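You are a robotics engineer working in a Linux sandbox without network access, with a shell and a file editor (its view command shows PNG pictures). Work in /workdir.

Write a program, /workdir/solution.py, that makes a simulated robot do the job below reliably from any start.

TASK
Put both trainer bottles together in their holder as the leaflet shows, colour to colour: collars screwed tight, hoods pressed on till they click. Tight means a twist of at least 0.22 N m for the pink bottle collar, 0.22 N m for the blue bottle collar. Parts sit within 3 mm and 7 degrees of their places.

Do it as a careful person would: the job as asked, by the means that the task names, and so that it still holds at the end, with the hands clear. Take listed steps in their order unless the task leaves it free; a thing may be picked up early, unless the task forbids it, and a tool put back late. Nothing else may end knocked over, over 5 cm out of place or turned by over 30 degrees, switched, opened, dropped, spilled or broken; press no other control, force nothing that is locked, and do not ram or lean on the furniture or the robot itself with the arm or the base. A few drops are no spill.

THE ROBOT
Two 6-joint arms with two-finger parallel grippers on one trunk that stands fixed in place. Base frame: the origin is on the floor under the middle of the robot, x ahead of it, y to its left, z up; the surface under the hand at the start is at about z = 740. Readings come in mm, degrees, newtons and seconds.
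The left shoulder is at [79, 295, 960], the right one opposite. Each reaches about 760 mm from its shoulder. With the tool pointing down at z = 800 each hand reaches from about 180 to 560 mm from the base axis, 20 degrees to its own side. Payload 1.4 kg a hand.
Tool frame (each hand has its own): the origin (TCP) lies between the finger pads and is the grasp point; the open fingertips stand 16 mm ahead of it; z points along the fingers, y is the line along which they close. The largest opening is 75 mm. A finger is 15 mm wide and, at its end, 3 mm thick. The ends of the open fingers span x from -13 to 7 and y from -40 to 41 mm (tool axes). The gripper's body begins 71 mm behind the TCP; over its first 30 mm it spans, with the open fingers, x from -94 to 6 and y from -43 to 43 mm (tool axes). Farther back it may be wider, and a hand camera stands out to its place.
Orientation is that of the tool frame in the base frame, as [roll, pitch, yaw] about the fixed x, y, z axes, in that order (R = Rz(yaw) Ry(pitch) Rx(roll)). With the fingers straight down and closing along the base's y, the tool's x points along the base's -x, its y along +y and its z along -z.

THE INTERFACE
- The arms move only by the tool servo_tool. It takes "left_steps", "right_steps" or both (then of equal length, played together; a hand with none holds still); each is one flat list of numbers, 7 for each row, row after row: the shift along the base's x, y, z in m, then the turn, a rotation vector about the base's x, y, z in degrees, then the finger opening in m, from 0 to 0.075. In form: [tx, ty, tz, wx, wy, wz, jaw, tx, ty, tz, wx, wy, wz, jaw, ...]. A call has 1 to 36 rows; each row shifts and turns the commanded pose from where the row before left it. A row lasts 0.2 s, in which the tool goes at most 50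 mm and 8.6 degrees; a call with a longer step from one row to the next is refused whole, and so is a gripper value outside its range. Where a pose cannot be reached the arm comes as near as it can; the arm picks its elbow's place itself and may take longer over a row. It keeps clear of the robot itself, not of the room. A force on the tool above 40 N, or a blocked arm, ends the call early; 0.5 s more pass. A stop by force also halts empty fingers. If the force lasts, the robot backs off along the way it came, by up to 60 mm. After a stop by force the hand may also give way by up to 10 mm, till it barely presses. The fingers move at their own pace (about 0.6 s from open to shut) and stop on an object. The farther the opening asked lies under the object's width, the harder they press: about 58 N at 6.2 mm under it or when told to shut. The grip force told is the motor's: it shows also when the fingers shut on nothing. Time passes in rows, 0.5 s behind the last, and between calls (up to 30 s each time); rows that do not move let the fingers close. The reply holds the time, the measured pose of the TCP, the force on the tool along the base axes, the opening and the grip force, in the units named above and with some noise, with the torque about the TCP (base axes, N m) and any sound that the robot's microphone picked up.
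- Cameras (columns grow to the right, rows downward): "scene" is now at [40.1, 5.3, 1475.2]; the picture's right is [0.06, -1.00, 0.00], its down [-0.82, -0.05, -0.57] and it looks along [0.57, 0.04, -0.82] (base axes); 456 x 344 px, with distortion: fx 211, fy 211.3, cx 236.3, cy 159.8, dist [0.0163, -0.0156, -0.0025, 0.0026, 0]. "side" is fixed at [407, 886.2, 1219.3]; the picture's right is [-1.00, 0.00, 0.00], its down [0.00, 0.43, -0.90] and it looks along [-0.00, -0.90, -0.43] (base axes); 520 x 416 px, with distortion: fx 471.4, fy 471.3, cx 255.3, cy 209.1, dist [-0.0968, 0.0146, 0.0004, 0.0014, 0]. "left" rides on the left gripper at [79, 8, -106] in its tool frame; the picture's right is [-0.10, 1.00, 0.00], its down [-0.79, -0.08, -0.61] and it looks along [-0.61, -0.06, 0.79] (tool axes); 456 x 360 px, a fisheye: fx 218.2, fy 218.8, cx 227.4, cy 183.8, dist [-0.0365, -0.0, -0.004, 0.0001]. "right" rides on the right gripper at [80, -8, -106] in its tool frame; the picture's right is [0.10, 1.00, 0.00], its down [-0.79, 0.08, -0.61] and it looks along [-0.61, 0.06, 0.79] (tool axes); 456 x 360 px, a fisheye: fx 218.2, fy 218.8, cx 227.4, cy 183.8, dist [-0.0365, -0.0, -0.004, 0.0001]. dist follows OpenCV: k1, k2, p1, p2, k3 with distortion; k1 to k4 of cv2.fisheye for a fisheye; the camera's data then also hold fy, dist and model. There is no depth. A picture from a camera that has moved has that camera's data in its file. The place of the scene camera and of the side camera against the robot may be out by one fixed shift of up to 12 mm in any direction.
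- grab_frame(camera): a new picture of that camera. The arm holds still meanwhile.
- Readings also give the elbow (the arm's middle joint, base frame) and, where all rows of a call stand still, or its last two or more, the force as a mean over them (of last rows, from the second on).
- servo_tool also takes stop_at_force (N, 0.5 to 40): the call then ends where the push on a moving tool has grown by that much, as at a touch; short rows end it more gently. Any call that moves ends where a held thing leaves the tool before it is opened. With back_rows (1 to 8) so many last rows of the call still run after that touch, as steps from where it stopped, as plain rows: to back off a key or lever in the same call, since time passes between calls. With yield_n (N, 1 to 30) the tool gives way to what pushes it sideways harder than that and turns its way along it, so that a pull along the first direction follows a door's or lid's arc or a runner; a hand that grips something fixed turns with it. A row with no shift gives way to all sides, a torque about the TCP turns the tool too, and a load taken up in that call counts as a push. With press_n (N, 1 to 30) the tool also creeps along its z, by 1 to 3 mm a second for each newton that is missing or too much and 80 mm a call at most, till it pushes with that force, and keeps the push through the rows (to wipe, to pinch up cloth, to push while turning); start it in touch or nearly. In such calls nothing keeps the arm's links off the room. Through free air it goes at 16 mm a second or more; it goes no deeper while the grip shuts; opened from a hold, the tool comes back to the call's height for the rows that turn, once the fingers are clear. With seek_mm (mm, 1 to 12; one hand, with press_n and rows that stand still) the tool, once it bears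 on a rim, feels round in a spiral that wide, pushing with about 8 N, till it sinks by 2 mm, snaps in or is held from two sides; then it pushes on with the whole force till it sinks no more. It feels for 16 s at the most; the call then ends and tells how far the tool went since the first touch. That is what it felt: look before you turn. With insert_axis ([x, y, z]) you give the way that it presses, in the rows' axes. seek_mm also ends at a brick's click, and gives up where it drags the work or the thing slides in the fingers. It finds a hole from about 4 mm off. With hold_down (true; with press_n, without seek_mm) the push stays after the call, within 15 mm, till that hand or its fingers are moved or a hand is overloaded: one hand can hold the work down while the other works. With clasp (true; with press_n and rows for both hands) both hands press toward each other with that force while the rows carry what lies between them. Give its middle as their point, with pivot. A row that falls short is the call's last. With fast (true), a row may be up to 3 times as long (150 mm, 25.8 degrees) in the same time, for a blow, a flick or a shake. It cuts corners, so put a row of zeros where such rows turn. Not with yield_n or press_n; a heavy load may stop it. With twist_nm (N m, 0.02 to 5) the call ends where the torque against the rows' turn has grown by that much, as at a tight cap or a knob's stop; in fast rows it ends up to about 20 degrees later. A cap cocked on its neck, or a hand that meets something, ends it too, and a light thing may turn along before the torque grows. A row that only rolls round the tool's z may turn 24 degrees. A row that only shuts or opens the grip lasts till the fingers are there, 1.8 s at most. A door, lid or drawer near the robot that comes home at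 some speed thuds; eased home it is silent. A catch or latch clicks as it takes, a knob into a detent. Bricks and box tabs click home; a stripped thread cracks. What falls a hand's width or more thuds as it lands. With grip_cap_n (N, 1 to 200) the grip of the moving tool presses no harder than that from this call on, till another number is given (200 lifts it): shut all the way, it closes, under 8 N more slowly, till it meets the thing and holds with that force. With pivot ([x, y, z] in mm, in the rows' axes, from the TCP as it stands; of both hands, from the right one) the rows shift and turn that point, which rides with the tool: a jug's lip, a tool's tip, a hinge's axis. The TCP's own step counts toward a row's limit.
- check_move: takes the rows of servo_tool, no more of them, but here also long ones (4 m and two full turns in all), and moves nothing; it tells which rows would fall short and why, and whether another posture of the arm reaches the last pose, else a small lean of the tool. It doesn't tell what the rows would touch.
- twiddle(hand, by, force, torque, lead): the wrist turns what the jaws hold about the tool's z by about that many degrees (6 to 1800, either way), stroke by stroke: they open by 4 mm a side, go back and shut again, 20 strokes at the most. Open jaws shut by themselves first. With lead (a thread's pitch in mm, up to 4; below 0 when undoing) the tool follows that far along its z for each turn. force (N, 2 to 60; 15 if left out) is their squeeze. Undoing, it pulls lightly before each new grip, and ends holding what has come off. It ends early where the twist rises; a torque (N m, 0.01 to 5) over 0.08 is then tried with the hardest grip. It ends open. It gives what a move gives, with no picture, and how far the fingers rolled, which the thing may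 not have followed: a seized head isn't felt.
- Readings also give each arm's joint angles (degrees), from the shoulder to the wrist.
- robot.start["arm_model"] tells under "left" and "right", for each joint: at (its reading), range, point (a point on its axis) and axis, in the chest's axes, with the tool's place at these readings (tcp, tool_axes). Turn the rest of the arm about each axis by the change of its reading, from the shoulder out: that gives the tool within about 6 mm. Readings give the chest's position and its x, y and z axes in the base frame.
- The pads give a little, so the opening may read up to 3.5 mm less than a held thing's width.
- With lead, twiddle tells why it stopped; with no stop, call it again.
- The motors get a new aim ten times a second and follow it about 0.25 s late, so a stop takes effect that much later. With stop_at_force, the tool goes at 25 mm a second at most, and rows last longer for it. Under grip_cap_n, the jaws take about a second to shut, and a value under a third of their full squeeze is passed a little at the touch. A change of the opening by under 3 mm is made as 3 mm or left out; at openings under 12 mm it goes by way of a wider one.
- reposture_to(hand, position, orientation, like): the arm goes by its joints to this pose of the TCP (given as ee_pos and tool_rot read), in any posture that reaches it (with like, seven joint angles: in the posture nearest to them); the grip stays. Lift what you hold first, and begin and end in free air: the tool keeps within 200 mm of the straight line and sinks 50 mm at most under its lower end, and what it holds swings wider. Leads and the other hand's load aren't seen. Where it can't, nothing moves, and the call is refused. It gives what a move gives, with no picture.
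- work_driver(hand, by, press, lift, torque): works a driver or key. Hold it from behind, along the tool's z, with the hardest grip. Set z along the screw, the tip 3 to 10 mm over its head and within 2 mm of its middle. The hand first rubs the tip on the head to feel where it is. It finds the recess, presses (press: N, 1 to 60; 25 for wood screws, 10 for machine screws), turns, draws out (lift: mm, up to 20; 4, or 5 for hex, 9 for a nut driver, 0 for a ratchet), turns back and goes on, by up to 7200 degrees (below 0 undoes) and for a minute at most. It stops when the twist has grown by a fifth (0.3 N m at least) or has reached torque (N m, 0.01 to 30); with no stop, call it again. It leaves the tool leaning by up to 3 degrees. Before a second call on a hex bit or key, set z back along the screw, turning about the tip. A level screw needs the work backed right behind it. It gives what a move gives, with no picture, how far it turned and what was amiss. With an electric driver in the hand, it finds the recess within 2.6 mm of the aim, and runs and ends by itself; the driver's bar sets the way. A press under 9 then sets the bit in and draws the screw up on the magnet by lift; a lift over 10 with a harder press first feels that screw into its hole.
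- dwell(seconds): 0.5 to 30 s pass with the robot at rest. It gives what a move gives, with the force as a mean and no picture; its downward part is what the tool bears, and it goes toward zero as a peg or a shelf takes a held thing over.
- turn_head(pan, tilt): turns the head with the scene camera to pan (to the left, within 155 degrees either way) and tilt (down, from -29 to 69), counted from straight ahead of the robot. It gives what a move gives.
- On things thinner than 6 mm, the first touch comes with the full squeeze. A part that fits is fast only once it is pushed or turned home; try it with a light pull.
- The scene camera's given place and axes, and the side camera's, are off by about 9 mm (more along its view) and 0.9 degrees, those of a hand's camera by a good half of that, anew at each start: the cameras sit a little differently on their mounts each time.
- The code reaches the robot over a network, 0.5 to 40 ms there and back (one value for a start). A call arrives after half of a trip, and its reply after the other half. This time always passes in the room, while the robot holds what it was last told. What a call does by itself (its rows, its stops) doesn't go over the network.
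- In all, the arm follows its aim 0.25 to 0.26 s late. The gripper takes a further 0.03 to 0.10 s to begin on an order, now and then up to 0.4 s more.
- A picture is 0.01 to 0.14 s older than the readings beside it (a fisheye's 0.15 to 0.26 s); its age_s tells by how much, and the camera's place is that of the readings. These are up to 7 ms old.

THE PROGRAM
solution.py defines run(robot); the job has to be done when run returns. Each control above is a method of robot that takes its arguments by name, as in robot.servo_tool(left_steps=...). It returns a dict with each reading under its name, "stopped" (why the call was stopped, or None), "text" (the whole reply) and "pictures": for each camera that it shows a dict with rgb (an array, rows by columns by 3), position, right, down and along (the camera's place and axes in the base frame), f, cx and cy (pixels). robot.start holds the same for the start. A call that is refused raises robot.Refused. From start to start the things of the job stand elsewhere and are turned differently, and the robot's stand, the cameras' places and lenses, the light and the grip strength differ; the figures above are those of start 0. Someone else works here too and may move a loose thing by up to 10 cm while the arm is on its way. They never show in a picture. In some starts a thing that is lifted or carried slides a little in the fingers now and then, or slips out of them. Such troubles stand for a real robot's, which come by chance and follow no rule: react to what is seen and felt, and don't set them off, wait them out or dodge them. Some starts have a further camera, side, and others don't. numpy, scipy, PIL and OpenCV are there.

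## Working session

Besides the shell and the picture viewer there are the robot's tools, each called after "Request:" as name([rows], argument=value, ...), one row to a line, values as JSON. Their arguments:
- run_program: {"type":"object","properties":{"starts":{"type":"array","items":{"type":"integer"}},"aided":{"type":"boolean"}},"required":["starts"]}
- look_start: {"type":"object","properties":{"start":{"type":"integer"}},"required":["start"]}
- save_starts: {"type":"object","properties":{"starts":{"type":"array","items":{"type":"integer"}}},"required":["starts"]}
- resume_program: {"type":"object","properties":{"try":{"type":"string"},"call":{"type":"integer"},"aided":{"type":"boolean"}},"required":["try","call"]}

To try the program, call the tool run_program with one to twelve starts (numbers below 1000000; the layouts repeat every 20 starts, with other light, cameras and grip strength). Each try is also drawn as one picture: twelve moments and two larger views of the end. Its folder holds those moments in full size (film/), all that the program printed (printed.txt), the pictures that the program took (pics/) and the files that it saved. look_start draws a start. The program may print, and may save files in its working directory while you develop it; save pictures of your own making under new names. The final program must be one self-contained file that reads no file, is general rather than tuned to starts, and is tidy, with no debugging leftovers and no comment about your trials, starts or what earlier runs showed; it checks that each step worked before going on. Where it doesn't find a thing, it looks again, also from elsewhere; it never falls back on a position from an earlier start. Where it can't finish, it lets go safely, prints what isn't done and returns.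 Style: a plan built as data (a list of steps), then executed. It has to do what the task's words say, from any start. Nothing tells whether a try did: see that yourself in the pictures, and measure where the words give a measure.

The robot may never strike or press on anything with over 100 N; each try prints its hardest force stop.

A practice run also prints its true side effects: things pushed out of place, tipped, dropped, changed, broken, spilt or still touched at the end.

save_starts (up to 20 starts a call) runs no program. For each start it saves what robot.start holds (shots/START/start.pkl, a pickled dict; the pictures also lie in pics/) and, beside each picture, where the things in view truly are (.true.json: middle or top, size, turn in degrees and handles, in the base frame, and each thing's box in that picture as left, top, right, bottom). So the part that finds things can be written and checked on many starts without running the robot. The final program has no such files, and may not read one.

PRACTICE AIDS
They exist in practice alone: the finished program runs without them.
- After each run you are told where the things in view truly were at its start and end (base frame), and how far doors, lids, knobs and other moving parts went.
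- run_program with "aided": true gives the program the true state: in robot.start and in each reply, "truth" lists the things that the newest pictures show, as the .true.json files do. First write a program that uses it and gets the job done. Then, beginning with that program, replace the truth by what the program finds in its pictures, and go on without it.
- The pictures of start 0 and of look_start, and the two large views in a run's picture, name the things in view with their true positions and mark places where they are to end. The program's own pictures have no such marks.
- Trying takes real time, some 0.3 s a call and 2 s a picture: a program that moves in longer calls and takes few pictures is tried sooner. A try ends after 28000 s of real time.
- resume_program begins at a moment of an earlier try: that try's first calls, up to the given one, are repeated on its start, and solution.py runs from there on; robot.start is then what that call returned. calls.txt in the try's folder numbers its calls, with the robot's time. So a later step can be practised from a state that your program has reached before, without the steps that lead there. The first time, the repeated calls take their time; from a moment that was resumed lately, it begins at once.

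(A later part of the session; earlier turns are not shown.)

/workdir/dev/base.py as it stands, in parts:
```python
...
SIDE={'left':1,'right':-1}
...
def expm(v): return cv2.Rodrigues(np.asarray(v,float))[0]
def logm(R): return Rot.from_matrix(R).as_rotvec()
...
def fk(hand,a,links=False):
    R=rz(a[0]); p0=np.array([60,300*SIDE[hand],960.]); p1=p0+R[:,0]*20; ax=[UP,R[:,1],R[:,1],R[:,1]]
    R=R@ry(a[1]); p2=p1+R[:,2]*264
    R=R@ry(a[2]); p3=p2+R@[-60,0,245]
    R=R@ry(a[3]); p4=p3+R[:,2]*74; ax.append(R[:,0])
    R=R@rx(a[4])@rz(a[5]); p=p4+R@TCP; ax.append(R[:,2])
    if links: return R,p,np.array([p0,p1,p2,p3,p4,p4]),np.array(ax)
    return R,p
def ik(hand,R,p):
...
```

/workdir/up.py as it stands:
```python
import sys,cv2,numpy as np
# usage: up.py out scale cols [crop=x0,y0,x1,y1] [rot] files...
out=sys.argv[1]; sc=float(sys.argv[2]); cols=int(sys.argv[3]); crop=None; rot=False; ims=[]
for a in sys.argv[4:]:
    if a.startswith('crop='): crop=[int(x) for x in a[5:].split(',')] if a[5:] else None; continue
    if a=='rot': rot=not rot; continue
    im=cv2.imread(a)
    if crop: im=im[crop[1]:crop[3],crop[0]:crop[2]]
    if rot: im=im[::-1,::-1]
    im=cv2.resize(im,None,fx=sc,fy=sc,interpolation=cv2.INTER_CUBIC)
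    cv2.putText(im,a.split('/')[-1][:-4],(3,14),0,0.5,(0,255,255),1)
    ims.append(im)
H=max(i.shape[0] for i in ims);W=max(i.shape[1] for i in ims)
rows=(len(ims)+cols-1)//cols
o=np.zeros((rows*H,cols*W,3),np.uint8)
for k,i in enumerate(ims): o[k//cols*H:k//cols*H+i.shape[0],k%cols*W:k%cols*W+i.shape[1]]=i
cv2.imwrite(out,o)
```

Request:
run_program(starts=[1,9], aided=true)

```text
start 1: the program ran to its end; ended at 232 s after 119 calls; force stops 0; side effects: none; picture: runs/004_start1/film.png
truly, at the start (base frame, mm): twin bottle holder middle [436.0, 78.0, 754.0], turned -42.0 degrees; pink trainer bottle middle [501.0, 273.0, 800.0], turned -92.0 degrees; pink handle ring middle [492.0, 394.0, 777.0], turned -92.0 degrees; vent straw middle [413.0, 439.0, 793.0], turned -92.0 degrees; wide teat middle [427.0, 322.0, 764.0], turned -92.0 degrees; blue trainer bottle middle [511.0, -137.0, 800.0], turned 65.0 degrees; blue handle ring middle [488.0, -270.0, 777.0], turned -94.0 degrees; vent straw middle [406.0, -308.0, 793.0], turned -94.0 degrees; wide teat middle [431.0, -193.0, 764.0], turned -94.0 degrees; pink bottle collar middle [365.0, 274.0, 756.0], turned -92.0 degrees; pink teat hood middle [366.0, 377.0, 766.0], turned -92.0 degrees; blue bottle collar middle [374.0, -139.0, 756.0], turned -94.0 degrees; blue teat hood middle [365.0, -242.0, 766.0], turned -94.0 degrees; cream bottle tray middle [437.0, -222.0, 773.0], turned -94.0 degrees; white bottle tray middle [436.0, 350.0, 773.0], turned -92.0 degrees; trainer bottle leaflet middle [724.0, 23.0, 873.0], turned -89.0 degrees
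truly, at the end (base frame, mm): twin bottle holder middle [436.0, 78.0, 754.0], turned -42.0 degrees; pink trainer bottle middle [501.0, 273.0, 800.0], turned -92.0 degrees; pink handle ring middle [492.0, 394.0, 777.0], turned -92.0 degrees; vent straw middle [413.0, 439.0, 793.0], turned -92.0 degrees; wide teat middle [427.0, 322.0, 764.0], turned -92.0 degrees; blue trainer bottle middle [511.0, -137.0, 800.0], turned 65.0 degrees; blue handle ring middle [488.0, -270.0, 777.0], turned -94.0 degrees; vent straw middle [406.0, -308.0, 793.0], turned -94.0 degrees; wide teat middle [431.0, -193.0, 764.0], turned -94.0 degrees; pink bottle collar middle [365.0, 274.0, 756.0], turned -92.0 degrees; pink teat hood middle [366.0, 377.0, 766.0], turned -92.0 degrees; blue bottle collar middle [374.0, -139.0, 756.0], turned -94.0 degrees; blue teat hood middle [365.0, -242.0, 766.0], turned -94.0 degrees; white bottle tray middle [436.0, 350.0, 773.0], turned -92.0 degrees; cream bottle tray middle [437.0, -222.0, 773.0], turned -94.0 degrees; tap lever middle [438.0, -405.0, 608.0], turned -90.0 degrees
-0.01, 0.02, 0.02]
left [ 2.1 -0.1  1. ] [-0.2 -0.  -0. ] [0.7, 0.0, -0.1] [0.02, 0.02, 0.0]
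left [ 0.4 -1.2  1.7] [-0.4 -0.3 -0.1] [-2.6, 2.1, -0.3] [-0.02, -0.03, -0.04]
left [ 0.3  1.  -0.6] [ 0.4 -0.5  1. ] [0.0, -0.3, 0.2] [0.0, -0.01, 0.02]
left [ 0.2 -0.3 -0.2] [-0.8 -0.1 -0.6] [-3.4, 3.3, -0.6] [-0.06, 0.01, -0.02]
left [-1.7 -0.6 -0.5] [0.4 0.7 0.2] [1.7, -1.4, 0.3] [-0.01, 0.01, -0.06]
left [ 1.9 -0.4 -0.2] [ 0.5 -0.3 -0.1] [0.3, 0.2, 0.8] [0.0, -0.01, -0.03]
left [-1.3  1.1  1.5] [0.  0.  0.5] [-3.1, 2.0, -0.8] [0.03, -0.04, 0.04]
left [-1.4  0.1 -1.8] [ 0.3  0.9 -0.6] [0.2, 1.0, -0.9] [0.03, 0.0, 0.01]
left [ 1.4 -0.9  0.6] [-0.5 -1.1 -0. ] [-4.8, -2.2, -0.1] [0.01, -0.05, -0.02]
skip left 520 400 900 80 0
left [ 2.6 -1.5 -1.1] [0.3 0.1 0.4] [2.3, 1.1, 0.2] [-0.03, -0.02, 0.05]
right [0.1 1.4 0.1] [ 0.1 -0.4  0.1] [-1.8, -0.1, 0.0] [0.02, -0.02, -0.01]
right [-1.5  0.4 -0.9] [0.1 0.7 0. ] [2.4, -0.4, 1.7] [0.07, 0.02, 0.01]
right [ 0.9 -0.7  0. ] [-0.1 -0.1  0.1] [-2.1, -0.5, 0.1] [-0.04, 0.02, 0.0]
right [ 0.6 -0.7 -0.2] [ 0.1  0.2 -0.5] [1.5, 0.0, -0.5] [0.01, 0.01, -0.04]
right [-0.1  0.7  0.8] [ 0.2 -0.6  0.6] [-3.9, -1.8, -1.1] [0.04, -0.03, 0.04]
right [ 0.4 -1.5 -2.1] [ 0.1  0.4 -0.3] [2.7, 0.7, -0.3] [-0.03, -0.03, 0.01]
right [-1.   0.5  0.8] [-0.1  0.  -0.7] [0.8, -0.3, 0.7] [0.0, 0.0, -0.03]
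right [-0.4  0.4 -1.3] [-0.6  0.4  0.5] [2.7, 1.4, -0.3] [-0.04, 0.02, 0.03]
right [0.3 1.6 1.8] [-0.3  0.2  0.1] [-3.0, -1.8, -1.2] [0.02, 0.03, 0.04]
right [ 0.5 -1.1 -1.4] [-0.4 -0.8 -0.4] [0.8, 1.1, 0.4] [0.0, -0.02, 0.01]
right [-1.6  1.3  1.8] [0.1 0.6 0.2] [0.6, 0.0, 0.5] [0.01, 0.04, -0.03]
right [ 0.3 -1.1 -1.3] [-0.1  0.   0.1] [-3.6, -2.9, 0.0] [-0.01, 0.04, 0.01]
right [0.4 0.3 1.2] [ 0.1 -0.3 -0. ] [0.8, 0.2, 0.6] [-0.01, -0.02, -0.01]
right [0.7 0.4 0.3] [0.4 0.3 0.2] [-3.5, -2.7, -1.1] [0.04, -0.02, -0.02]
right [-1.1 -0.6 -3.4] [-0.5 -0.1 -0.8] [1.4, 1.4, 0.3] [-0.02, -0.02, -0.03]
skip right 400 0 900 -30 0
right [2.  0.6 1. ] [ 0.6 -0.1  0.7] [1.8, 2.1, 0.5] [0.05, 0.02, 0.02]
right [-0.9 -0.7  0.9] [-0.4  0.3 -0. ] [-1.4, -0.7, -0.2] [-0.02, -0.03, 0.04]
right [-1.   0.2  0. ] [-0.   0.3 -0.4] [1.0, 1.5, 0.7] [-0.03, 0.05, 0.01]
right [-0.2 -0.9  0.5] [-0.2  0.4  0.2] [1.2, -0.1, 1.4] [-0.03, 0.07, -0.01]
right [1.8 0.6 1. ] [ 0.1 -0.9  0.3] [-4.0, 0.4, -0.8] [0.02, -0.03, 0.01]
right [-1.  -0.5  1. ] [0.4 0.2 0.1] [-5.7, 2.6, -0.8] [-0.06, 0.02, 0.03]
right [-1.4  0.  -2.5] [ 0.   0.4 -0.8] [2.2, -0.4, 0.7] [0.0, 0.01, -0.04]

start 9: the program ran to its end; ended at 227 s after 119 calls; force stops 0; side effects: none; picture: runs/004_start9/film.png
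truly, at the start (base frame, mm): twin bottle holder middle [488.0, 125.0, 754.0], turned 38.0 degrees; pink trainer bottle middle [568.0, 323.0, 800.0], turned -88.0 degrees; pink handle ring middle [550.0, 443.0, 777.0], turned -88.0 degrees; vent straw middle [468.0, 482.0, 793.0], turned -88.0 degrees; wide teat middle [490.0, 367.0, 764.0], turned -88.0 degrees; blue trainer bottle middle [557.0, -121.0, 800.0], turned -90.0 degrees; blue handle ring middle [545.0, -241.0, 777.0], turned -90.0 degrees; vent straw middle [465.0, -284.0, 793.0], turned -90.0 degrees; wide teat middle [481.0, -168.0, 764.0], turned -90.0 degrees; pink bottle collar middle [432.0, 314.0, 756.0], turned -88.0 degrees; pink teat hood middle [426.0, 417.0, 766.0], turned -88.0 degrees; blue bottle collar middle [421.0, -119.0, 756.0], turned -90.0 degrees; blue teat hood middle [420.0, -222.0, 766.0], turned -90.0 degrees; white bottle tray middle [497.0, 395.0, 773.0], turned -88.0 degrees; cream bottle tray middle [490.0, -196.0, 773.0], turned -90.0 degrees
truly, at the end (base frame, mm): twin bottle holder middle [488.0, 125.0, 754.0], turned 38.0 degrees; pink trainer bottle middle [568.0, 323.0, 800.0], turned -88.0 degrees; pink handle ring middle [550.0, 443.0, 777.0], turned -88.0 degrees; vent straw middle [468.0, 482.0, 793.0], turned -88.0 degrees; wide teat middle [490.0, 367.0, 764.0], turned -88.0 degrees; blue trainer bottle middle [557.0, -121.0, 800.0], turned -90.0 degrees; blue handle ring middle [545.0, -241.0, 777.0], turned -90.0 degrees; vent straw middle [465.0, -284.0, 793.0], turned -90.0 degrees; wide teat middle [481.0, -168.0, 764.0], turned -90.0 degrees; pink bottle collar middle [432.0, 314.0, 756.0], turned -88.0 degrees; pink teat hood middle [426.0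, 417.0, 766.0], turned -88.0 degrees; blue bottle collar middle [421.0, -119.0, 756.0], turned -90.0 degrees; blue teat hood middle [420.0, -222.0, 766.0], turned -90.0 degrees; white bottle tray middle [497.0, 395.0, 773.0], turned -88.0 degrees
]
left [-1.1 -1.8 -0.2] [-0.1  0.   0. ] [-1.9, 2.7, 0.8] [0.01, -0.02, -0.05]
left [ 3.2 -0.1  0.5] [-0.1 -0.5 -0.6] [-3.4, 1.9, -1.0] [-0.01, 0.01, 0.01]
left [-0.1  1.1 -1.1] [ 0.3 -0.2  1.1] [-4.2, 1.9, -1.4] [0.03, 0.0, 0.05]
left [-0.2 -1.9  0. ] [-0.5 -0.2 -0.5] [-4.2, 2.9, -1.1] [0.0, 0.01, -0.02]
left [-0.5  1.5 -1.5] [ 0.4  0.6 -0. ] [2.7, -2.6, 0.0] [0.04, 0.03, -0.02]
left [-0.1  0.2  1.2] [ 0.2 -0.3  0.1] [0.8, 0.1, 0.1] [0.06, -0.05, 0.0]
left [ 0.   0.8 -0.4] [-0.  -0.3  0.8] [-1.0, 0.2, -0.6] [-0.01, 0.02, -0.01]
left [-1.5 -0.1 -0.7] [ 0.2  0.3 -0.9] [1.2, 0.9, 0.9] [0.03, 0.05, -0.02]
left [ 2.1 -0.7  1.9] [-0.1 -0.7  0.2] [-2.7, -0.7, 0.8] [0.01, 0.0, 0.0]
skip left 520 400 900 80 0
left [ 2.  -0.5 -2.8] [-0.1 -0.   0.6] [3.3, 1.1, 0.7] [-0.04, -0.02, 0.05]
right [-0.8  0.8  0.2] [ 0.1 -0.2  0. ] [-3.3, -0.1, -1.2] [0.0, -0.04, -0.03]
right [-1.8 -0.6 -2.5] [ 0.4  0.6 -0.4] [-1.2, -0.2, -1.4] [0.07, 0.01, -0.01]
right [-1.  -1.1  1.1] [-0.5 -0.   0.6] [-1.2, -0.5, 0.4] [0.01, 0.03, 0.02]
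right [1.6 0.2 0.8] [-0.1 -0.1 -0.7] [1.6, 1.1, -1.1] [-0.01, 0.04, -0.04]
right [0.8 1.7 2.3] [ 0.4 -0.4  0.4] [-4.6, -1.0, -0.6] [0.0, -0.05, 0.01]
right [-0.6 -1.4 -2.2] [-0.2  0.2  0.3] [-0.6, 0.4, -0.7] [-0.03, -0.01, 0.03]
right [0.8 0.5 1.1] [-0.1  0.3 -0.9] [-0.3, -0.2, -1.1] [0.02, 0.01, -0.05]
right [-0.4 -0.5 -1.8] [-0.5 -0.1  0.2] [1.8, 0.3, 0.1] [0.01, 0.05, -0.01]
right [-1.1  0.   0.2] [-0.1 -0.1  0.7] [1.9, 0.3, 0.1] [0.01, 0.03, 0.01]
right [ 1.8 -0.4  0.8] [-0.4 -0.5 -0.6] [-0.9, 1.2, -0.6] [0.02, 0.03, -0.01]
right [-2.   0.   1.7] [-0.1  0.7 -0.1] [-0.5, -0.7, 0.8] [0.05, 0.05, 0.03]
right [ 1.   0.6 -2.8] [-0.3 -0.1  0.5] [-1.6, -2.0, 0.9] [0.01, -0.01, 0.0]
right [-0.3 -0.3  1.9] [ 0.1 -0.4 -0. ] [-2.7, -2.5, -1.0] [-0.02, 0.01, -0.01]
right [1.4 0.9 0.7] [ 0.6 -0.1  0.3] [-2.0, -4.7, -1.6] [0.0, -0.01, 0.03]
right [-1.6 -1.8 -2.6] [-0.4 -0.2 -0.6] [4.2, 1.8, 0.6] [0.0, 0.01, 0.02]
skip right 400 0 900 -30 0
right [-0.9  2.1  2.4] [ 0.3 -0.   0.5] [0.5, 0.4, 0.1] [0.01, 0.03, 0.02]
right [ 1.  -1.8 -2.3] [-0.4  0.  -0. ] [-1.3, -0.9, -1.1] [0.01, 0.03, 0.04]
right [0.5 0.1 1.3] [-0.3  0.1 -0.6] [-3.0, -1.4, -0.9] [0.01, -0.02, -0.02]
right [-1.2 -1.3  1. ] [-0.7  0.2  0.3] [1.9, 0.3, 1.1] [-0.09, 0.01, -0.04]
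right [ 2.1  2.9 -0.2] [ 0.5 -0.5  0.1] [-3.4, 0.8, -0.7] [-0.03, 0.0, 0.04]
right [-0.7 -1.1  0.7] [0.1 0.1 0.1] [-6.0, 1.4, -1.1] [-0.08, 0.0, 0.05]
right [ 0.1  0.3 -1.5] [ 0.   0.4 -0.9] [2.5, 0.3, 0.5] [0.04, 0.03, -0.03]
```

```bash
cd /workdir; ls runs/004_start1/pics | grep png | tr '\n' ' '; python3 up.py v/a.png 0.9 4 $(ls runs/004_start1/pics/*left.png | sed -n '2p;3p;4p;5p;7,22p')
```

```text
000_left.png 000_right.png 000_scene.png 000_side.png 004_scene.png 006_left.png 008_left.png 010_left.png 013_left.png 015_left.png 017_left.png 020_left.png 022_left.png 025_left.png 027_left.png 030_left.png 034_left.png 036_left.png 040_left.png 043_left.png 045_left.png 047_left.png 050_left.png 052_left.png 055_left.png 057_left.png 060_left.png 062_left.png 066_left.png 069_left.png 071_left.png 074_left.png 077_right.png 079_right.png 082_right.png 084_right.png 086_right.png 089_right.png 091_right.png 093_right.png 096_right.png 098_right.png 101_right.png 105_right.png 107_right.png 111_right.png 113_right.png 116_right.png 118_right.png 120_right.png 122_right.png 125_right.png 127_right.png 129_right.png 133_right.png 135_right.png 138_right.png 140_right.png 142_right.png 
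```

View /workdir/v/a.png

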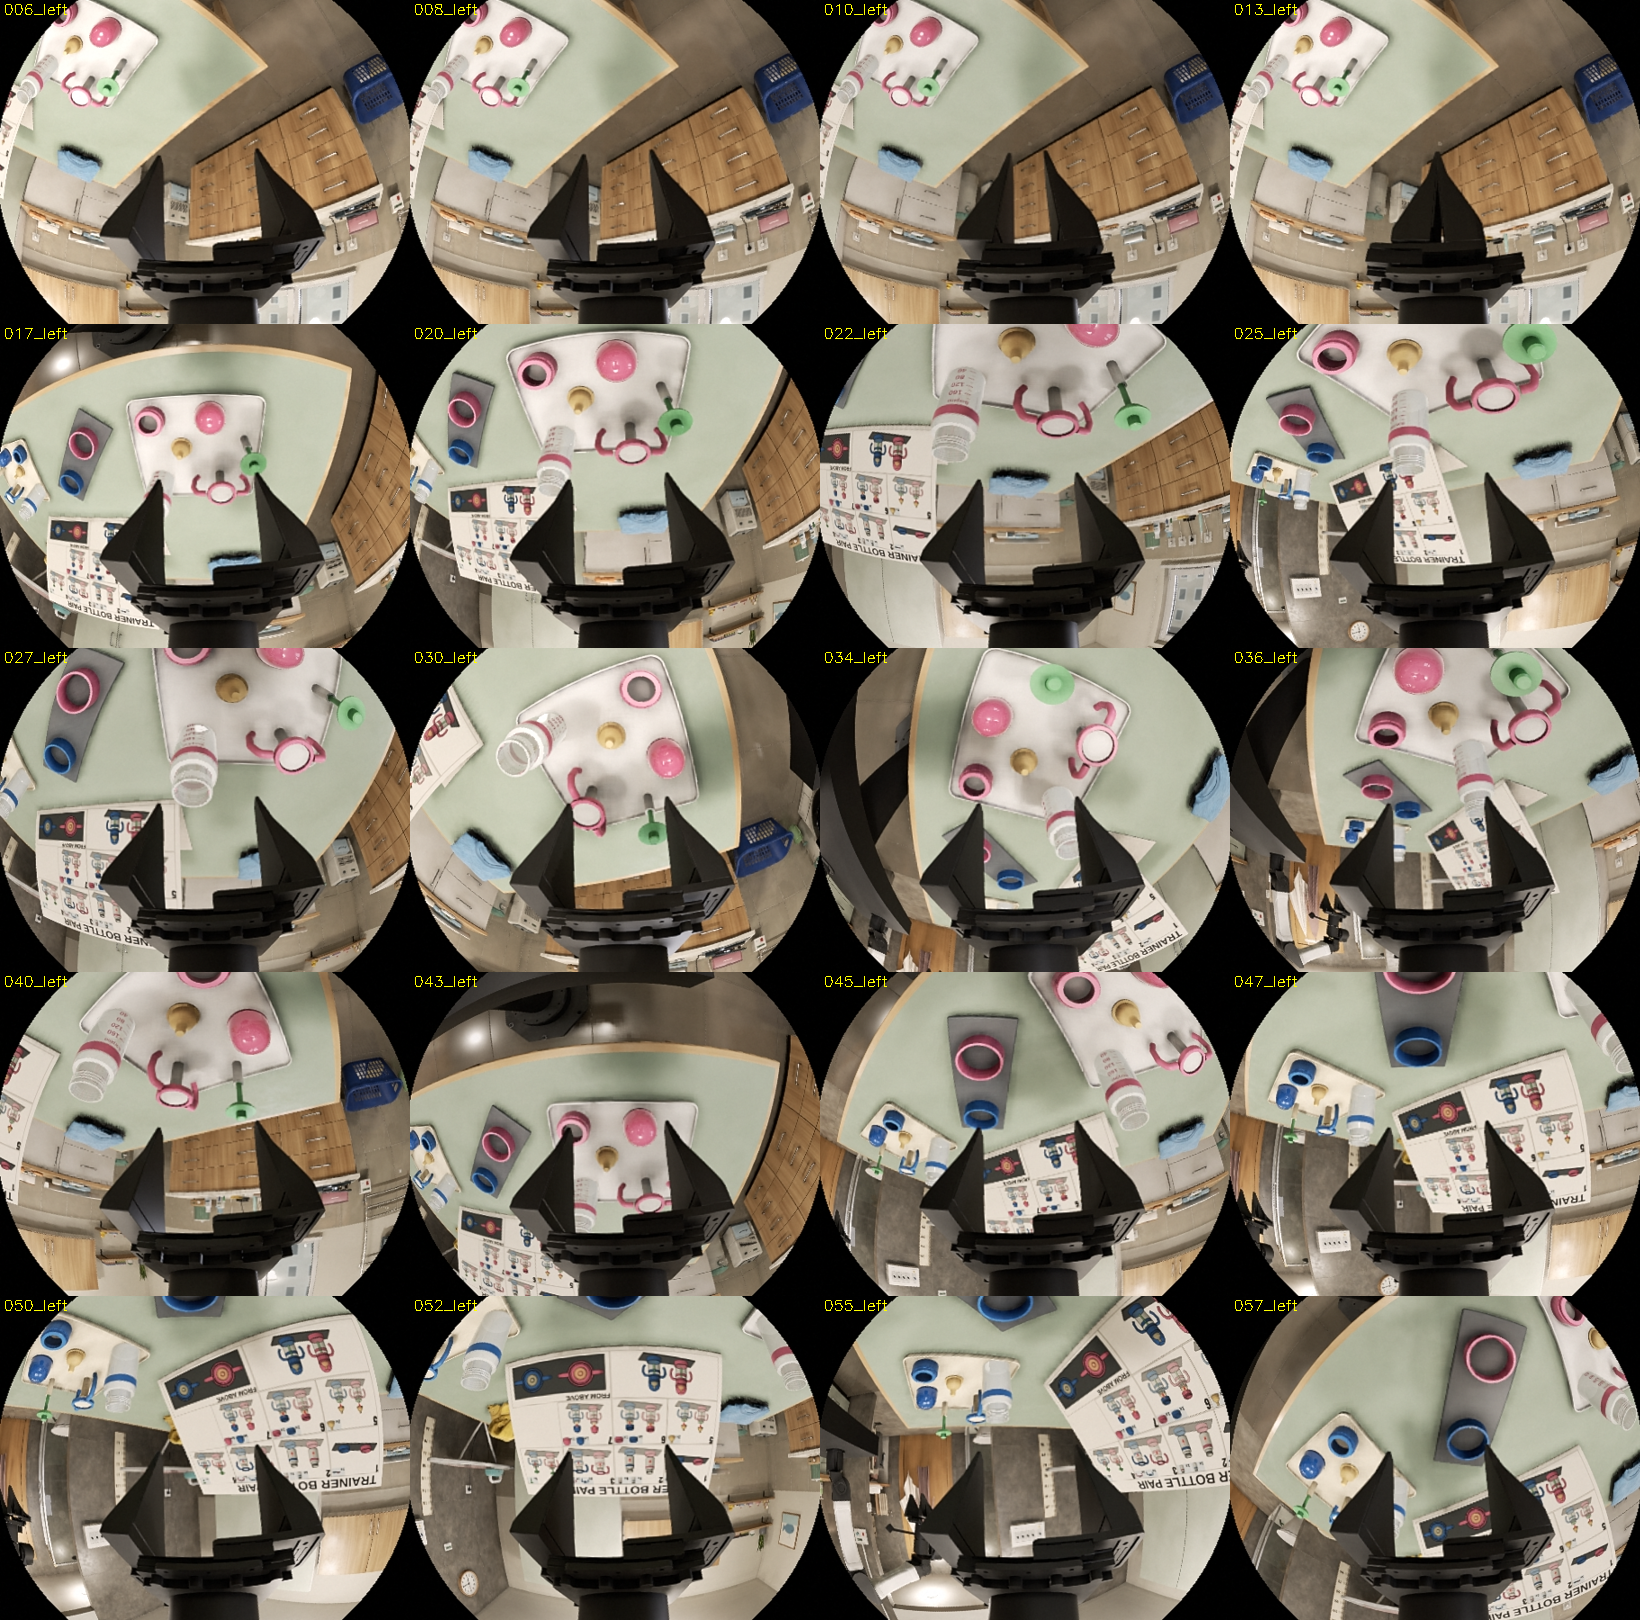

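```bash
cd /workdir; cat > dev/cam.py <<'E'
import numpy as np, cv2
class Lens:
    def __init__(s,pic):
        s.f=np.array([pic['f'],pic.get('fy',pic['f'])]); s.c=np.array([pic['cx'],pic['cy']]); s.d=np.array(pic.get('dist',np.zeros(5)),float); s.fish=pic.get('model')=='fisheye'
    def project(s,X):
        X=np.asarray(X,float); d=s.d
        if s.fish:
            r=np.hypot(X[...,0],X[...,1])+1e-9; t=np.arctan2(r,X[...,2]); t2=t*t
            return X[...,:2]*(t*(1+t2*(d[0]+t2*(d[1]+t2*(d[2]+t2*d[3]))))/r)[...,None]*s.f+s.c
        z=np.maximum(X[...,2],1e-3); x=X[...,0]/z; y=X[...,1]/z; r2=np.minimum(x*x+y*y,3); k=1+r2*(d[0]+r2*(d[1]+r2*d[4]))
        return np.stack([x*k+2*d[2]*x*y+d[3]*(r2+2*x*x),y*k+d[2]*(r2+2*y*y)+2*d[3]*x*y],-1)*s.f+s.c
    def rays(s,uv):
        m=(np.asarray(uv,float)-s.c)/s.f; d=s.d
        if s.fish:
            r=np.linalg.norm(m,axis=-1)+1e-12; t=r.copy()
            for _ in range(8):
                t2=np.minimum(t*t,2.2); t=r/(1+t2*(d[0]+t2*(d[1]+t2*(d[2]+t2*d[3]))))
            return np.concatenate([m*(np.sin(t)/r)[...,None],np.cos(t)[...,None]],-1)
        X=np.concatenate([m,np.ones(m.shape[:-1]+(1,))],-1)
        for _ in range(8): X[...,:2]+=m-(s.project(X)-s.c)/s.f
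        return X/np.linalg.norm(X,axis=-1,keepdims=True)
def campose(pic):
    R=np.array([pic['right'],pic['down'],pic['along']],float).T; u,_,v=np.linalg.svd(R)
    return u@v,np.array(pic['position'],float)
E
cat > sfm.py <<'E'
import sys; sys.path.insert(0,'dev')
from base import *; from cam import *
import scipy.sparse as sp, scipy.sparse.linalg as spl
np.set_printoptions(precision=2,suppress=True,linewidth=170)
run=sys.argv[1]
L=[e for e in pickle.load(open(f'runs/{run}/log.pkl','rb')) if e['cam'] in SIDE and e['tag']!='jaw']
sift=cv2.SIFT_create(contrastThreshold=0.015)
masks={}
for h in SIDE:
    st=np.array([e['pic']['rgb'].mean(2) for e in L if e['cam']==h])
    if len(st): masks[h]=255-cv2.dilate((np.percentile(st,80,axis=0)<75).astype(np.uint8)*255,np.ones((11,11)))
F=[]
for e in L:
    g=cv2.cvtColor(e['pic']['rgb'],cv2.COLOR_RGB2GRAY)
    k,d=sift.detectAndCompute(g,masks[e['cam']]); d=np.sqrt(d/d.sum(1,keepdims=True))
    uv=np.array([x.pt for x in k])-0.25; ln=Lens(e['pic']); F.append(dict(uv=uv,d=d,ray=ln.rays(uv),ln=ln,size=np.array([x.size for x in k])))
P=[list(campose(e['pic'])) for e in L]; P0=[list(p) for p in P]
print('feat',np.mean([len(f['uv']) for f in F]))
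M={}
for i in range(len(L)):
    for j in range(i):
        S=F[i]['d']@F[j]['d'].T; a=S.argmax(1); s2=np.partition(S,-2,axis=1)[:,-2]; s1=S.max(1)
        ok=(S.argmax(0)[a]==np.arange(len(a)))&(np.sqrt(2-2*np.minimum(s1,1))<0.8*np.sqrt(2-2*s2))&(F[i]['size']<12)
        if ok.sum()>12: M[i,j]=np.c_[np.nonzero(ok)[0],a[ok]]
def tracks(tol):
    par={}
    def find(x):
        while par.setdefault(x,x)!=x: par[x]=par[par[x]]; x=par[x]
        return x
    for (i,j),m in M.items():
        a=F[i]['ray'][m[:,0]]@P[i][0].T; b=F[j]['ray'][m[:,1]]@P[j][0].T; t=P[j][1]-P[i][1]; t/=np.linalg.norm(t)
        n=np.cross(t,a); n/=np.linalg.norm(n,axis=1,keepdims=True)
        ok=(abs((n*b).sum(1))<tol)&(((a-b)@t)>-tol)
        if tol>0.03 and ok.sum()>=10:
            x=F[i]['ray'][m[:,0]];y=F[j]['ray'][m[:,1]]; ok&=(x[:,2]>.2)&(y[:,2]>.2)
            if ok.sum()<10: continue
            E,inl=cv2.findEssentialMat(x[ok,:2]/x[ok,2:],y[ok,:2]/y[ok,2:],np.eye(3),cv2.RANSAC,0.999,0.005)
            if inl is None: continue
            ok[np.nonzero(ok)[0][inl.ravel()==0]]=False
        if ok.sum()<8: continue
        for u,v in m[ok]: par[find((i,u))]=find((j,v))
    T={}
    for x in list(par): T.setdefault(find(x),[]).append(x)
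    return [t for t in T.values() if len(t)>=3 and len({i for i,_ in t})==len(t)]
def ba(T,scales):
    ci=np.array([i for t in T for i,_ in t]); pi=np.array([k for k,t in enumerate(T) for _ in t]); ray=np.array([F[i]['ray'][u] for t in T for i,u in t])
    e1=np.cross(ray,[0,1,0]); e1/=np.linalg.norm(e1,axis=1,keepdims=True); B=np.stack([e1,np.cross(ray,e1)],1)
    R=np.array([p[0] for p in P]); C=np.array([p[1] for p in P]); w=np.einsum('nij,nj->ni',R[ci],ray)
    A=np.eye(3)-w[:,:,None]*w[:,None]; AA=np.zeros((len(T),3,3)); bb=np.zeros((len(T),3)); np.add.at(AA,pi,A); np.add.at(bb,pi,np.einsum('nij,nj->ni',A,C[ci]))
    X=np.linalg.solve(AA+1e-6*np.eye(3),bb[...,None])[...,0]; n=len(P)
    for sc in scales:
        D=X[pi]-C[ci]; dist=np.linalg.norm(D,axis=1); Bw=np.einsum('nkj,nij->nki',B,R[ci]); r=218*np.einsum('nki,ni->nk',Bw,D)/dist[:,None]
        front=np.einsum('ni,ni->n',np.einsum('nij,nj->ni',R[ci],ray),D)>60
        err=np.linalg.norm(r,axis=1); W=front/np.sqrt(1+(err/sc)**2)/0.3
        Jx=218*Bw/dist[:,None,None]; Jr=np.cross(Jx,D[:,None,:]); J=np.concatenate([Jr,-Jx,Jx],2)*W[:,None,None]
        cols=np.concatenate([ci[:,None]*6+np.arange(6),6*n+pi[:,None]*3+np.arange(3)],1)
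        J=sp.csr_matrix((J.ravel(),(np.repeat(np.arange(2*len(ci)),9),np.repeat(cols,2,0).ravel())),shape=(2*len(ci),6*n+3*len(T)))
        pw=np.r_[np.tile([1/.1**2]*3+[1/20.**2]*3,n),np.full(3*len(T),1e-4)]
        pr=np.r_[np.concatenate([np.r_[logm(R[i]@P0[i][0].T),C[i]-P0[i][1]] for i in range(n)]),np.zeros(3*len(T))]
        dx=-spl.spsolve((J.T@J+sp.diags(pw)).tocsc(),J.T@(r*W[:,None]).ravel()+pw*pr)
        d=dx[:6*n].reshape(n,6); X+=dx[6*n:].reshape(-1,3); C+=d[:,3:]; R=np.array([expm(d[i,:3])@R[i] for i in range(n)])
    for i in range(n): P[i]=[R[i],C[i]]
    print(len(T),len(ci),'median err',np.median(err),'inl',np.bincount(ci[err<1],minlength=n))
    return X
ba(tracks(0.12),[30,20,10,10,5,5,3,3,2,2,1,1,1,1])
ba(tracks(0.02),[3,2,1,1,1,.7,.7,.7])
X=ba(tracks(0.005),[2,1,1,.7,.5,.5,.5,.5,.5,.5])
pickle.dump((P,X),open(f'runs/{run}/sfm.pkl','wb'))
E
time python3 sfm.py 004_start1; python3 sfm.py 004_start9
cat > errfit.py <<'E'
import sys; sys.path.insert(0,'dev')
from base import *; from cam import *
from scipy.optimize import least_squares
np.set_printoptions(precision=2,suppress=True,linewidth=190)
def grav(h,a):
    R,p,pts,ax=fk(h,a,True)
    com=[(pts[1]+pts[2])/2,(pts[2]+pts[3])/2,(pts[3]+pts[4])/2,pts[4],pts[4]+R[:,2]*80]; m=[1.47,.98,.47,.4,.7]
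    return np.array([0]+[sum(np.cross((com[k]-pts[j])/1000,[0,0,-9.81*m[k]])@ax[j] for k in range(j-1,5)) for j in range(1,6)])
for run in sys.argv[1:]:
  L=[e for e in pickle.load(open(f'runs/{run}/log.pkl','rb')) if e['cam'] in SIDE and e['tag']!='jaw']
  P,X=pickle.load(open(f'runs/{run}/sfm.pkl','rb'))
  A=[]
  for e in L:
    h=e['cam']; Rt=Rot.from_euler('xyz',e['r'][h+'_tool_rot'],degrees=True).as_matrix(); pt=np.array(e['r'][h+'_ee_pos']); Rc,pc=campose(e['pic'])
    a=ik(h,Rt,pt); A.append((h,a,Rt.T@Rc,Rt.T@(pc-pt),grav(h,a)))
  for h in SIDE: print(h,'mount',np.mean([x[3] for x in A if x[0]==h],0),np.std([x[3] for x in A if x[0]==h],0))
  for mode in (0,1):
    def f(x):
        G=expm(x[:3]/57.3); out=[]
        for (h,a,Rm,pm,g),(R,C) in zip(A,P):
            y=x[7:].reshape(2,-1)[int(h=='right')]
            Rt,pt=fk(h,a+np.radians(y[:6]+mode*y[12:18]*g)); Rc=Rt@expm(y[6:9]/57.3)@Rm; pc=pt+Rt@(pm+y[9:12])
            out.append(np.r_[np.degrees(logm(G@R@Rc.T))*5,G@(C-[400,0,1000])*(1+x[6]/100)+[400,0,1000]+x[3:6]-pc])
        y=x[7:].reshape(2,-1)
        return np.r_[np.concatenate(out),(y/np.array([3]*6+[.5]*3+[4]*3+[2]*6)).ravel()*.3]
    r=least_squares(f,np.zeros(7+36),loss='soft_l1'); res=r.fun[:6*len(A)].reshape(-1,6)/[5,5,5,1,1,1]
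    print(run,mode,r.x[:7],'\n',r.x[7:].reshape(2,-1),'\nrms',res.std(0),np.median(abs(res),0))
  if run==sys.argv[1]:
    for (h,a,_,_,g),x in zip(A,res): print(h[0],np.degrees(a).round(0),g,x)
E
python3 errfit.py 004_start1 004_start9
```

```text
feat 783.8181818181819
1334 6703 median err 122.51348616977768 inl [0 1 0 2 0 0 0 1 0 0 3 5 5 0 1 3 3 0 0 0 1 0 2 0 0 0 0 7 0 1 8 1 0 0 0 0 0 0 0 0 0 0 8 2]
841 3816 median err 6.008552660973437 inl [ 1  1  0  1  0  0  0  0  0  0 10  9  4  2  3 14 17  1  0  0  3  1  8  0  0  0  0  7  0  1  8  7  0  0  0  0  0 67  4  0  1  0  7  9]
344 1329 median err 0.25402156482343624 inl [79 70  2  8  0  0  0 28  0 45 44 58 36 10  0 11 20 11 10 61  0 88 92 68 10 16  0 12  8  0 12 43 34 28 37  0  1 15  9  0 23  0 12 98]
feat 814.3409090909091
1367 6690 median err 58.001596102094865 inl [ 9  2  1  0  0  0  0  1  0  0  3  5  0  1  6  3  0  1  0  3  4 11  1  0  0  4  0  0  0 16  3  0  4  3  5  4  5  0  3  0  0  0  0  0]
770 3332 median err 7.627260270648334 inl [ 1  3  0  1  5  5  1  0  0  0  0  5 12  0  3  0  0  2  0  0  3  2  3  2  0  2  1  6  0  0  6  0  1  3  9  3 16  0  4  0  0  0  4  1]
605 2879 median err 0.30335488541266215 inl [ 45  26   0   0  16  14   2   0   6  14  29 108  93 132   1  40  79  25   0   1  11  46 138 119  80  75 110   8   0  46  17  87 149 177 204 154 155  35  95  20   0  10
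   2 135]
left mount [  78.73    7.85 -107.16] [0.38 0.4  0.28]
right mount [  79.35   -7.85 -106.54] [0.17 0.2  0.15]
004_start1 0 [  0.73  -0.79  -1.6  -17.78 -18.86 -14.69  16.05] 
 [[ -5.01  -1.26  16.61 -16.58  -1.01  -1.42   2.32   0.07   0.05 -23.72  -6.13 -49.04  -0.     0.    -0.    -0.    -0.     0.  ]
 [  0.16  -4.16  13.43  -9.79  -0.55  -0.42  -0.24  -0.25  -0.37   0.36  12.05 -11.7    0.     0.     0.     0.     0.     0.  ]] 
rms [ 1.33  1.66  3.81 25.23 46.41 18.75] [ 0.71  1.16  2.23  7.93 29.5   6.06]
004_start1 1 [  0.75  -1.    -1.51 -19.76 -19.29 145.44  10.17] 
 [[ -4.86 -12.41 -13.26  16.12  -1.13  -1.38   2.42  -0.07   0.04 -42.93  -8.69 -53.68   0.     0.2    1.34  -1.96  -1.01   0.  ]
 [  0.06 -10.83   9.34  18.94  -0.2   -0.62  -0.74  -0.25  -0.41  -8.04  14.72 -34.24  -0.     0.46  -4.52   4.55  -1.39   0.  ]] 
rms [ 1.35  1.72  3.81 24.75 42.84 19.06] [ 0.82  1.1   2.16  7.24 29.55  7.37]
l [12. 15. 92. 72.  0. 12.] [ 0.    7.27  5.1   0.02 -0.    0.  ] [ -0.44   0.18  -0.87   2.1  -39.07  -2.63]
l [ 12.  10. 108.  44.   4.  12.] [ 0.    6.88  5.45  0.5  -0.03  0.  ] [ -0.8    1.23  -0.48  -0.45 -42.48  13.05]
l [  4.   9. 118.  20.  -9. -14.] [0.   6.86 5.53 0.84 0.07 0.  ] [ -3.95  -0.53 -15.44 -31.05  24.34  13.46]
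l [ 12.  12. 113.  26.  22.  35.] [ 0.    7.19  5.46  0.71 -0.18 -0.  ] [  0.12  -0.38   0.33 -29.58 -71.14  34.39]
l [-1. 35. 76. 59.  1. -1.] [ 0.   10.18  5.33  0.27 -0.01 -0.  ] [ 2.31 -0.1   2.3  -2.11 47.4  -6.77]
l [ 12.  27.  90.  64.   0. -57.] [ 0.    8.78  4.96 -0.01 -0.   -0.  ] [0.29 2.19 2.05 0.2  6.08 5.14]
l [ 0. 25. 93. 63. -0. 69.] [0.   8.51 4.95 0.   0.   0.  ] [ 0.49 -2.02  1.98 20.02 93.22  5.79]
l [ 14.  12. 110.  49.  28.  71.] [ 0.    6.86  5.07  0.23 -0.26  0.  ] [ -0.95   1.92   0.    -0.4  -45.1   24.36]
l [ -0.   9. 115.  41. -26. -56.] [0.   6.49 5.22 0.41 0.23 0.  ] [ 0.96  3.46  3.08  4.78 24.61 -1.09]
l [  7.  15. 108.  66.  -2.   7.] [ 0.    6.76  4.55 -0.25  0.02  0.  ] [ -0.01   0.48  -1.71 -15.71 -34.5   19.71]
l [-18.  13. 109.  40.   4.  12.] [ 0.    7.22  5.35  0.5  -0.04 -0.  ] [ -0.3    0.54   0.23  -8.04 -18.83  16.6 ]
l [-27.  19. 106.  20.   5.   7.] [ 0.    8.35  5.63  0.87 -0.04  0.  ] [-1.1   1.76 -1.24 -6.35 -1.79 19.3 ]
l [-29.  24.  91.  20.   4.   4.] [ 0.    9.52  6.07  1.07 -0.03 -0.  ] [-1.23 -0.27 -3.11  0.55  1.32 -0.27]
l [-36.  28.  85.  28. -25. -27.] [ 0.    9.91  5.97  0.93  0.18 -0.  ] [-1.5   0.31  0.28 -0.8   4.98 -0.91]
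l [-24.  30.  80.  34.  30.  36.] [ 0.   10.16  5.9   0.84 -0.22  0.  ] [  1.52  -2.08   3.58  54.49   5.18 -12.  ]
l [-37.  48.  54.  77.   1.  -6.] [ 0.   11.48  5.11  0.01 -0.01 -0.  ] [ -0.58  -1.94  -2.82  -0.3   35.08 -22.92]
l [-47.  21.  97.  53.  -1.  -7.] [0.   8.2  5.18 0.24 0.01 0.  ] [ 0.27 -1.46  2.03 11.34  0.33 -0.86]
l [-27.  11. 110.  58.  -1. -57.] [ 0.    6.54  4.85  0.    0.01 -0.  ] [ -1.3   -1.94  -0.38  -9.73 -21.71  -8.28]
l [-36.  17. 103.  60.   0.  73.] [0.   7.38 4.89 0.   0.   0.  ] [-2.13 -1.6  -2.45 18.33 -5.5  -0.82]
l [ 28.  -5. 119.  38.   9.  17.] [ 0.    4.97  5.73  0.71 -0.07  0.  ] [ -1.39   1.69  -0.72  31.22 -46.    19.82]
l [17. 39. 70. 50.  3.  7.] [ 0.   10.98  5.61  0.54 -0.03  0.  ] [  2.21   0.01   2.61   2.38  70.82 -12.09]
l [11. 16. 91. 73. -0. 11.] [ 0.    7.41  5.09 -0.    0.    0.  ] [ -0.5    0.14  -0.72  -0.16 -37.87  -3.62]
r [ 2. 13. 94. 72. -0.  2.] [ 0.    7.06  5.1   0.01  0.   -0.  ] [  0.96  -2.19   2.22   3.25  43.41 -48.35]
r [  2.   8. 110.  43.   0.   2.] [ 0.    6.61  5.45  0.5  -0.    0.  ] [-1.37 -0.21  0.49 -9.53 49.98 -2.05]
r [ 10.  10. 115.  23.  17.  25.] [ 0.    7.05  5.5   0.78 -0.14  0.  ] [ -3.88   4.39   3.94 -51.85 -14.61  55.36]
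r [  2.  10. 116.  22. -16. -23.] [ 0.    7.03  5.5   0.79  0.13 -0.  ] [  0.26   2.14   1.9  -12.43  86.26  33.94]
r [12. 37. 73. 60.  2. 11.] [ 0.   10.42  5.34  0.28 -0.02  0.  ] [ -0.06  -0.11  -2.75  -0.76 -48.64   0.26]
r [-0. 25. 93. 63. -0. 70.] [ 0.    8.55  4.93 -0.01  0.    0.  ] [  0.03   1.24  -2.59  -1.4  -60.47  -7.55]
r [ 12.  26.  90.  64.   0. -57.] [ 0.    8.76  4.97 -0.   -0.    0.  ] [-0.24  0.19  8.74 -0.27 35.94 -0.72]
r [  1.   9. 114.  41. -25. -57.] [ 0.    6.52  5.2   0.39  0.22 -0.  ] [  0.01   0.28  -2.97  -0.2  -53.15   3.34]
r [ 14.  13. 109.  50.  29.  72.] [ 0.    6.92  5.07  0.22 -0.26 -0.  ] [   1.2    -0.27   -3.95   58.46 -102.77   45.26]
r [  7.  15. 109.  65.  -1.   8.] [ 0.    6.73  4.55 -0.24  0.01 -0.  ] [-1.17 -0.97  5.06 -0.22 23.83  0.32]
r [ 29.  19. 100.  41.  -1.  -1.] [0.   8.22 5.42 0.51 0.01 0.  ] [-0.8   0.28  2.1   1.15 21.89  2.81]
r [37. 28. 93. 25.  1.  1.] [ 0.    9.7   5.75  0.87 -0.01 -0.  ] [  0.85  -0.43   1.5  -26.03  -0.67  12.85]
r [38. 34. 77. 25.  2.  2.] [ 0.   10.86  6.14  1.08 -0.02 -0.  ] [  0.61  -0.85   3.47 -17.11 -11.93  -3.46]
r [44. 42. 62. 41. 29. 34.] [ 0.   11.59  5.95  0.85 -0.21  0.  ] [ 0.85 -0.5  -2.75 26.31 -0.5  -2.31]
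r [ 32.  39.  68.  35. -25. -28.] [ 0.   11.34  6.    0.91  0.18 -0.  ] [-0.64 -4.02  9.96 16.23  0.03 -5.92]
r [54. 34. 78. 58.  2. 13.] [ 0.   10.06  5.32  0.27 -0.02  0.  ] [-2.75 -2.24 -1.35  8.28 -0.23  1.38]
r [38. 20. 99. 61.  0. 68.] [ 0.    7.83  4.9  -0.01 -0.    0.  ] [ -2.66   3.49  -3.66 -10.89   6.61  20.53]
r [ 46.  29.  87.  65.  -0. -64.] [ 0.    9.08  4.99 -0.01  0.   -0.  ] [ -0.05  -1.24  -2.61   6.43 -18.82  10.63]
r [-12. -12. 124.  38.  -1.  -2.] [ 0.    4.06  5.79  0.75  0.01 -0.  ] [ 0.79  3.02  0.46 42.89 66.6  -0.06]
r [-7. 35. 77. 47.  1.  2.] [ 0.   10.46  5.59  0.54 -0.01 -0.  ] [  0.4   -0.11  -2.86   1.18 -72.26  -7.2 ]
r [-13.  52.  48.  81.  -0.  67.] [ 0.   11.77  5.08 -0.01  0.   -0.  ] [  0.42   0.14  -0.46 -97.31  21.23 -13.81]
r [ 2. 14. 94. 72. -0.  2.] [ 0.    7.1   5.07 -0.01  0.    0.  ] [  0.84  -1.98   2.08   1.74  43.02 -47.24]
left mount [  78.87    7.89 -106.98] [0.33 0.38 0.24]
right mount [  79.37   -7.74 -106.49] [0.18 0.23 0.13]
004_start9 0 [  1.72  -0.68   6.84 -97.57 -10.66 281.13   2.2 ] 
 [[  -8.08   -5.86  -51.49   55.25   -2.68  -13.09   -0.88    1.74    0.26  -12.18 -103.98  -41.45   -0.     -0.      0.      0.     -0.      0.  ]
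 [  10.77   -5.66  -48.92   53.     -3.65    0.72    0.17    0.2    -0.27  -61.8    61.95  -28.34    0.      0.      0.      0.      0.      0.  ]] 
rms [ 3.79  2.57  7.49 63.22 85.33 14.37] [ 0.55  0.56  0.95 30.47 71.69  8.23]
004_start9 1 [  1.78  -0.35   7.71 -95.66   0.18 268.91   4.61] 
 [[ -6.62  -8.52 -24.65  55.77  -2.5  -12.49  -0.26  -0.82   0.13  -3.82 -94.61 -29.79   0.     0.33  -4.91   2.89  15.49  -0.  ]
 [ 11.63  -2.83 -47.13  51.28  -3.85   0.78   0.21   0.42  -0.27 -58.43  62.53 -22.57  -0.    -0.17  -0.32   0.81  -1.29   0.  ]] 
rms [ 3.83  2.12  7.45 61.26 86.28 14.2 ] [ 0.6   0.35  1.01 31.28 74.84  7.77]
real	0m16.288s
user	0m18.483s
sys	0m0.516s
```

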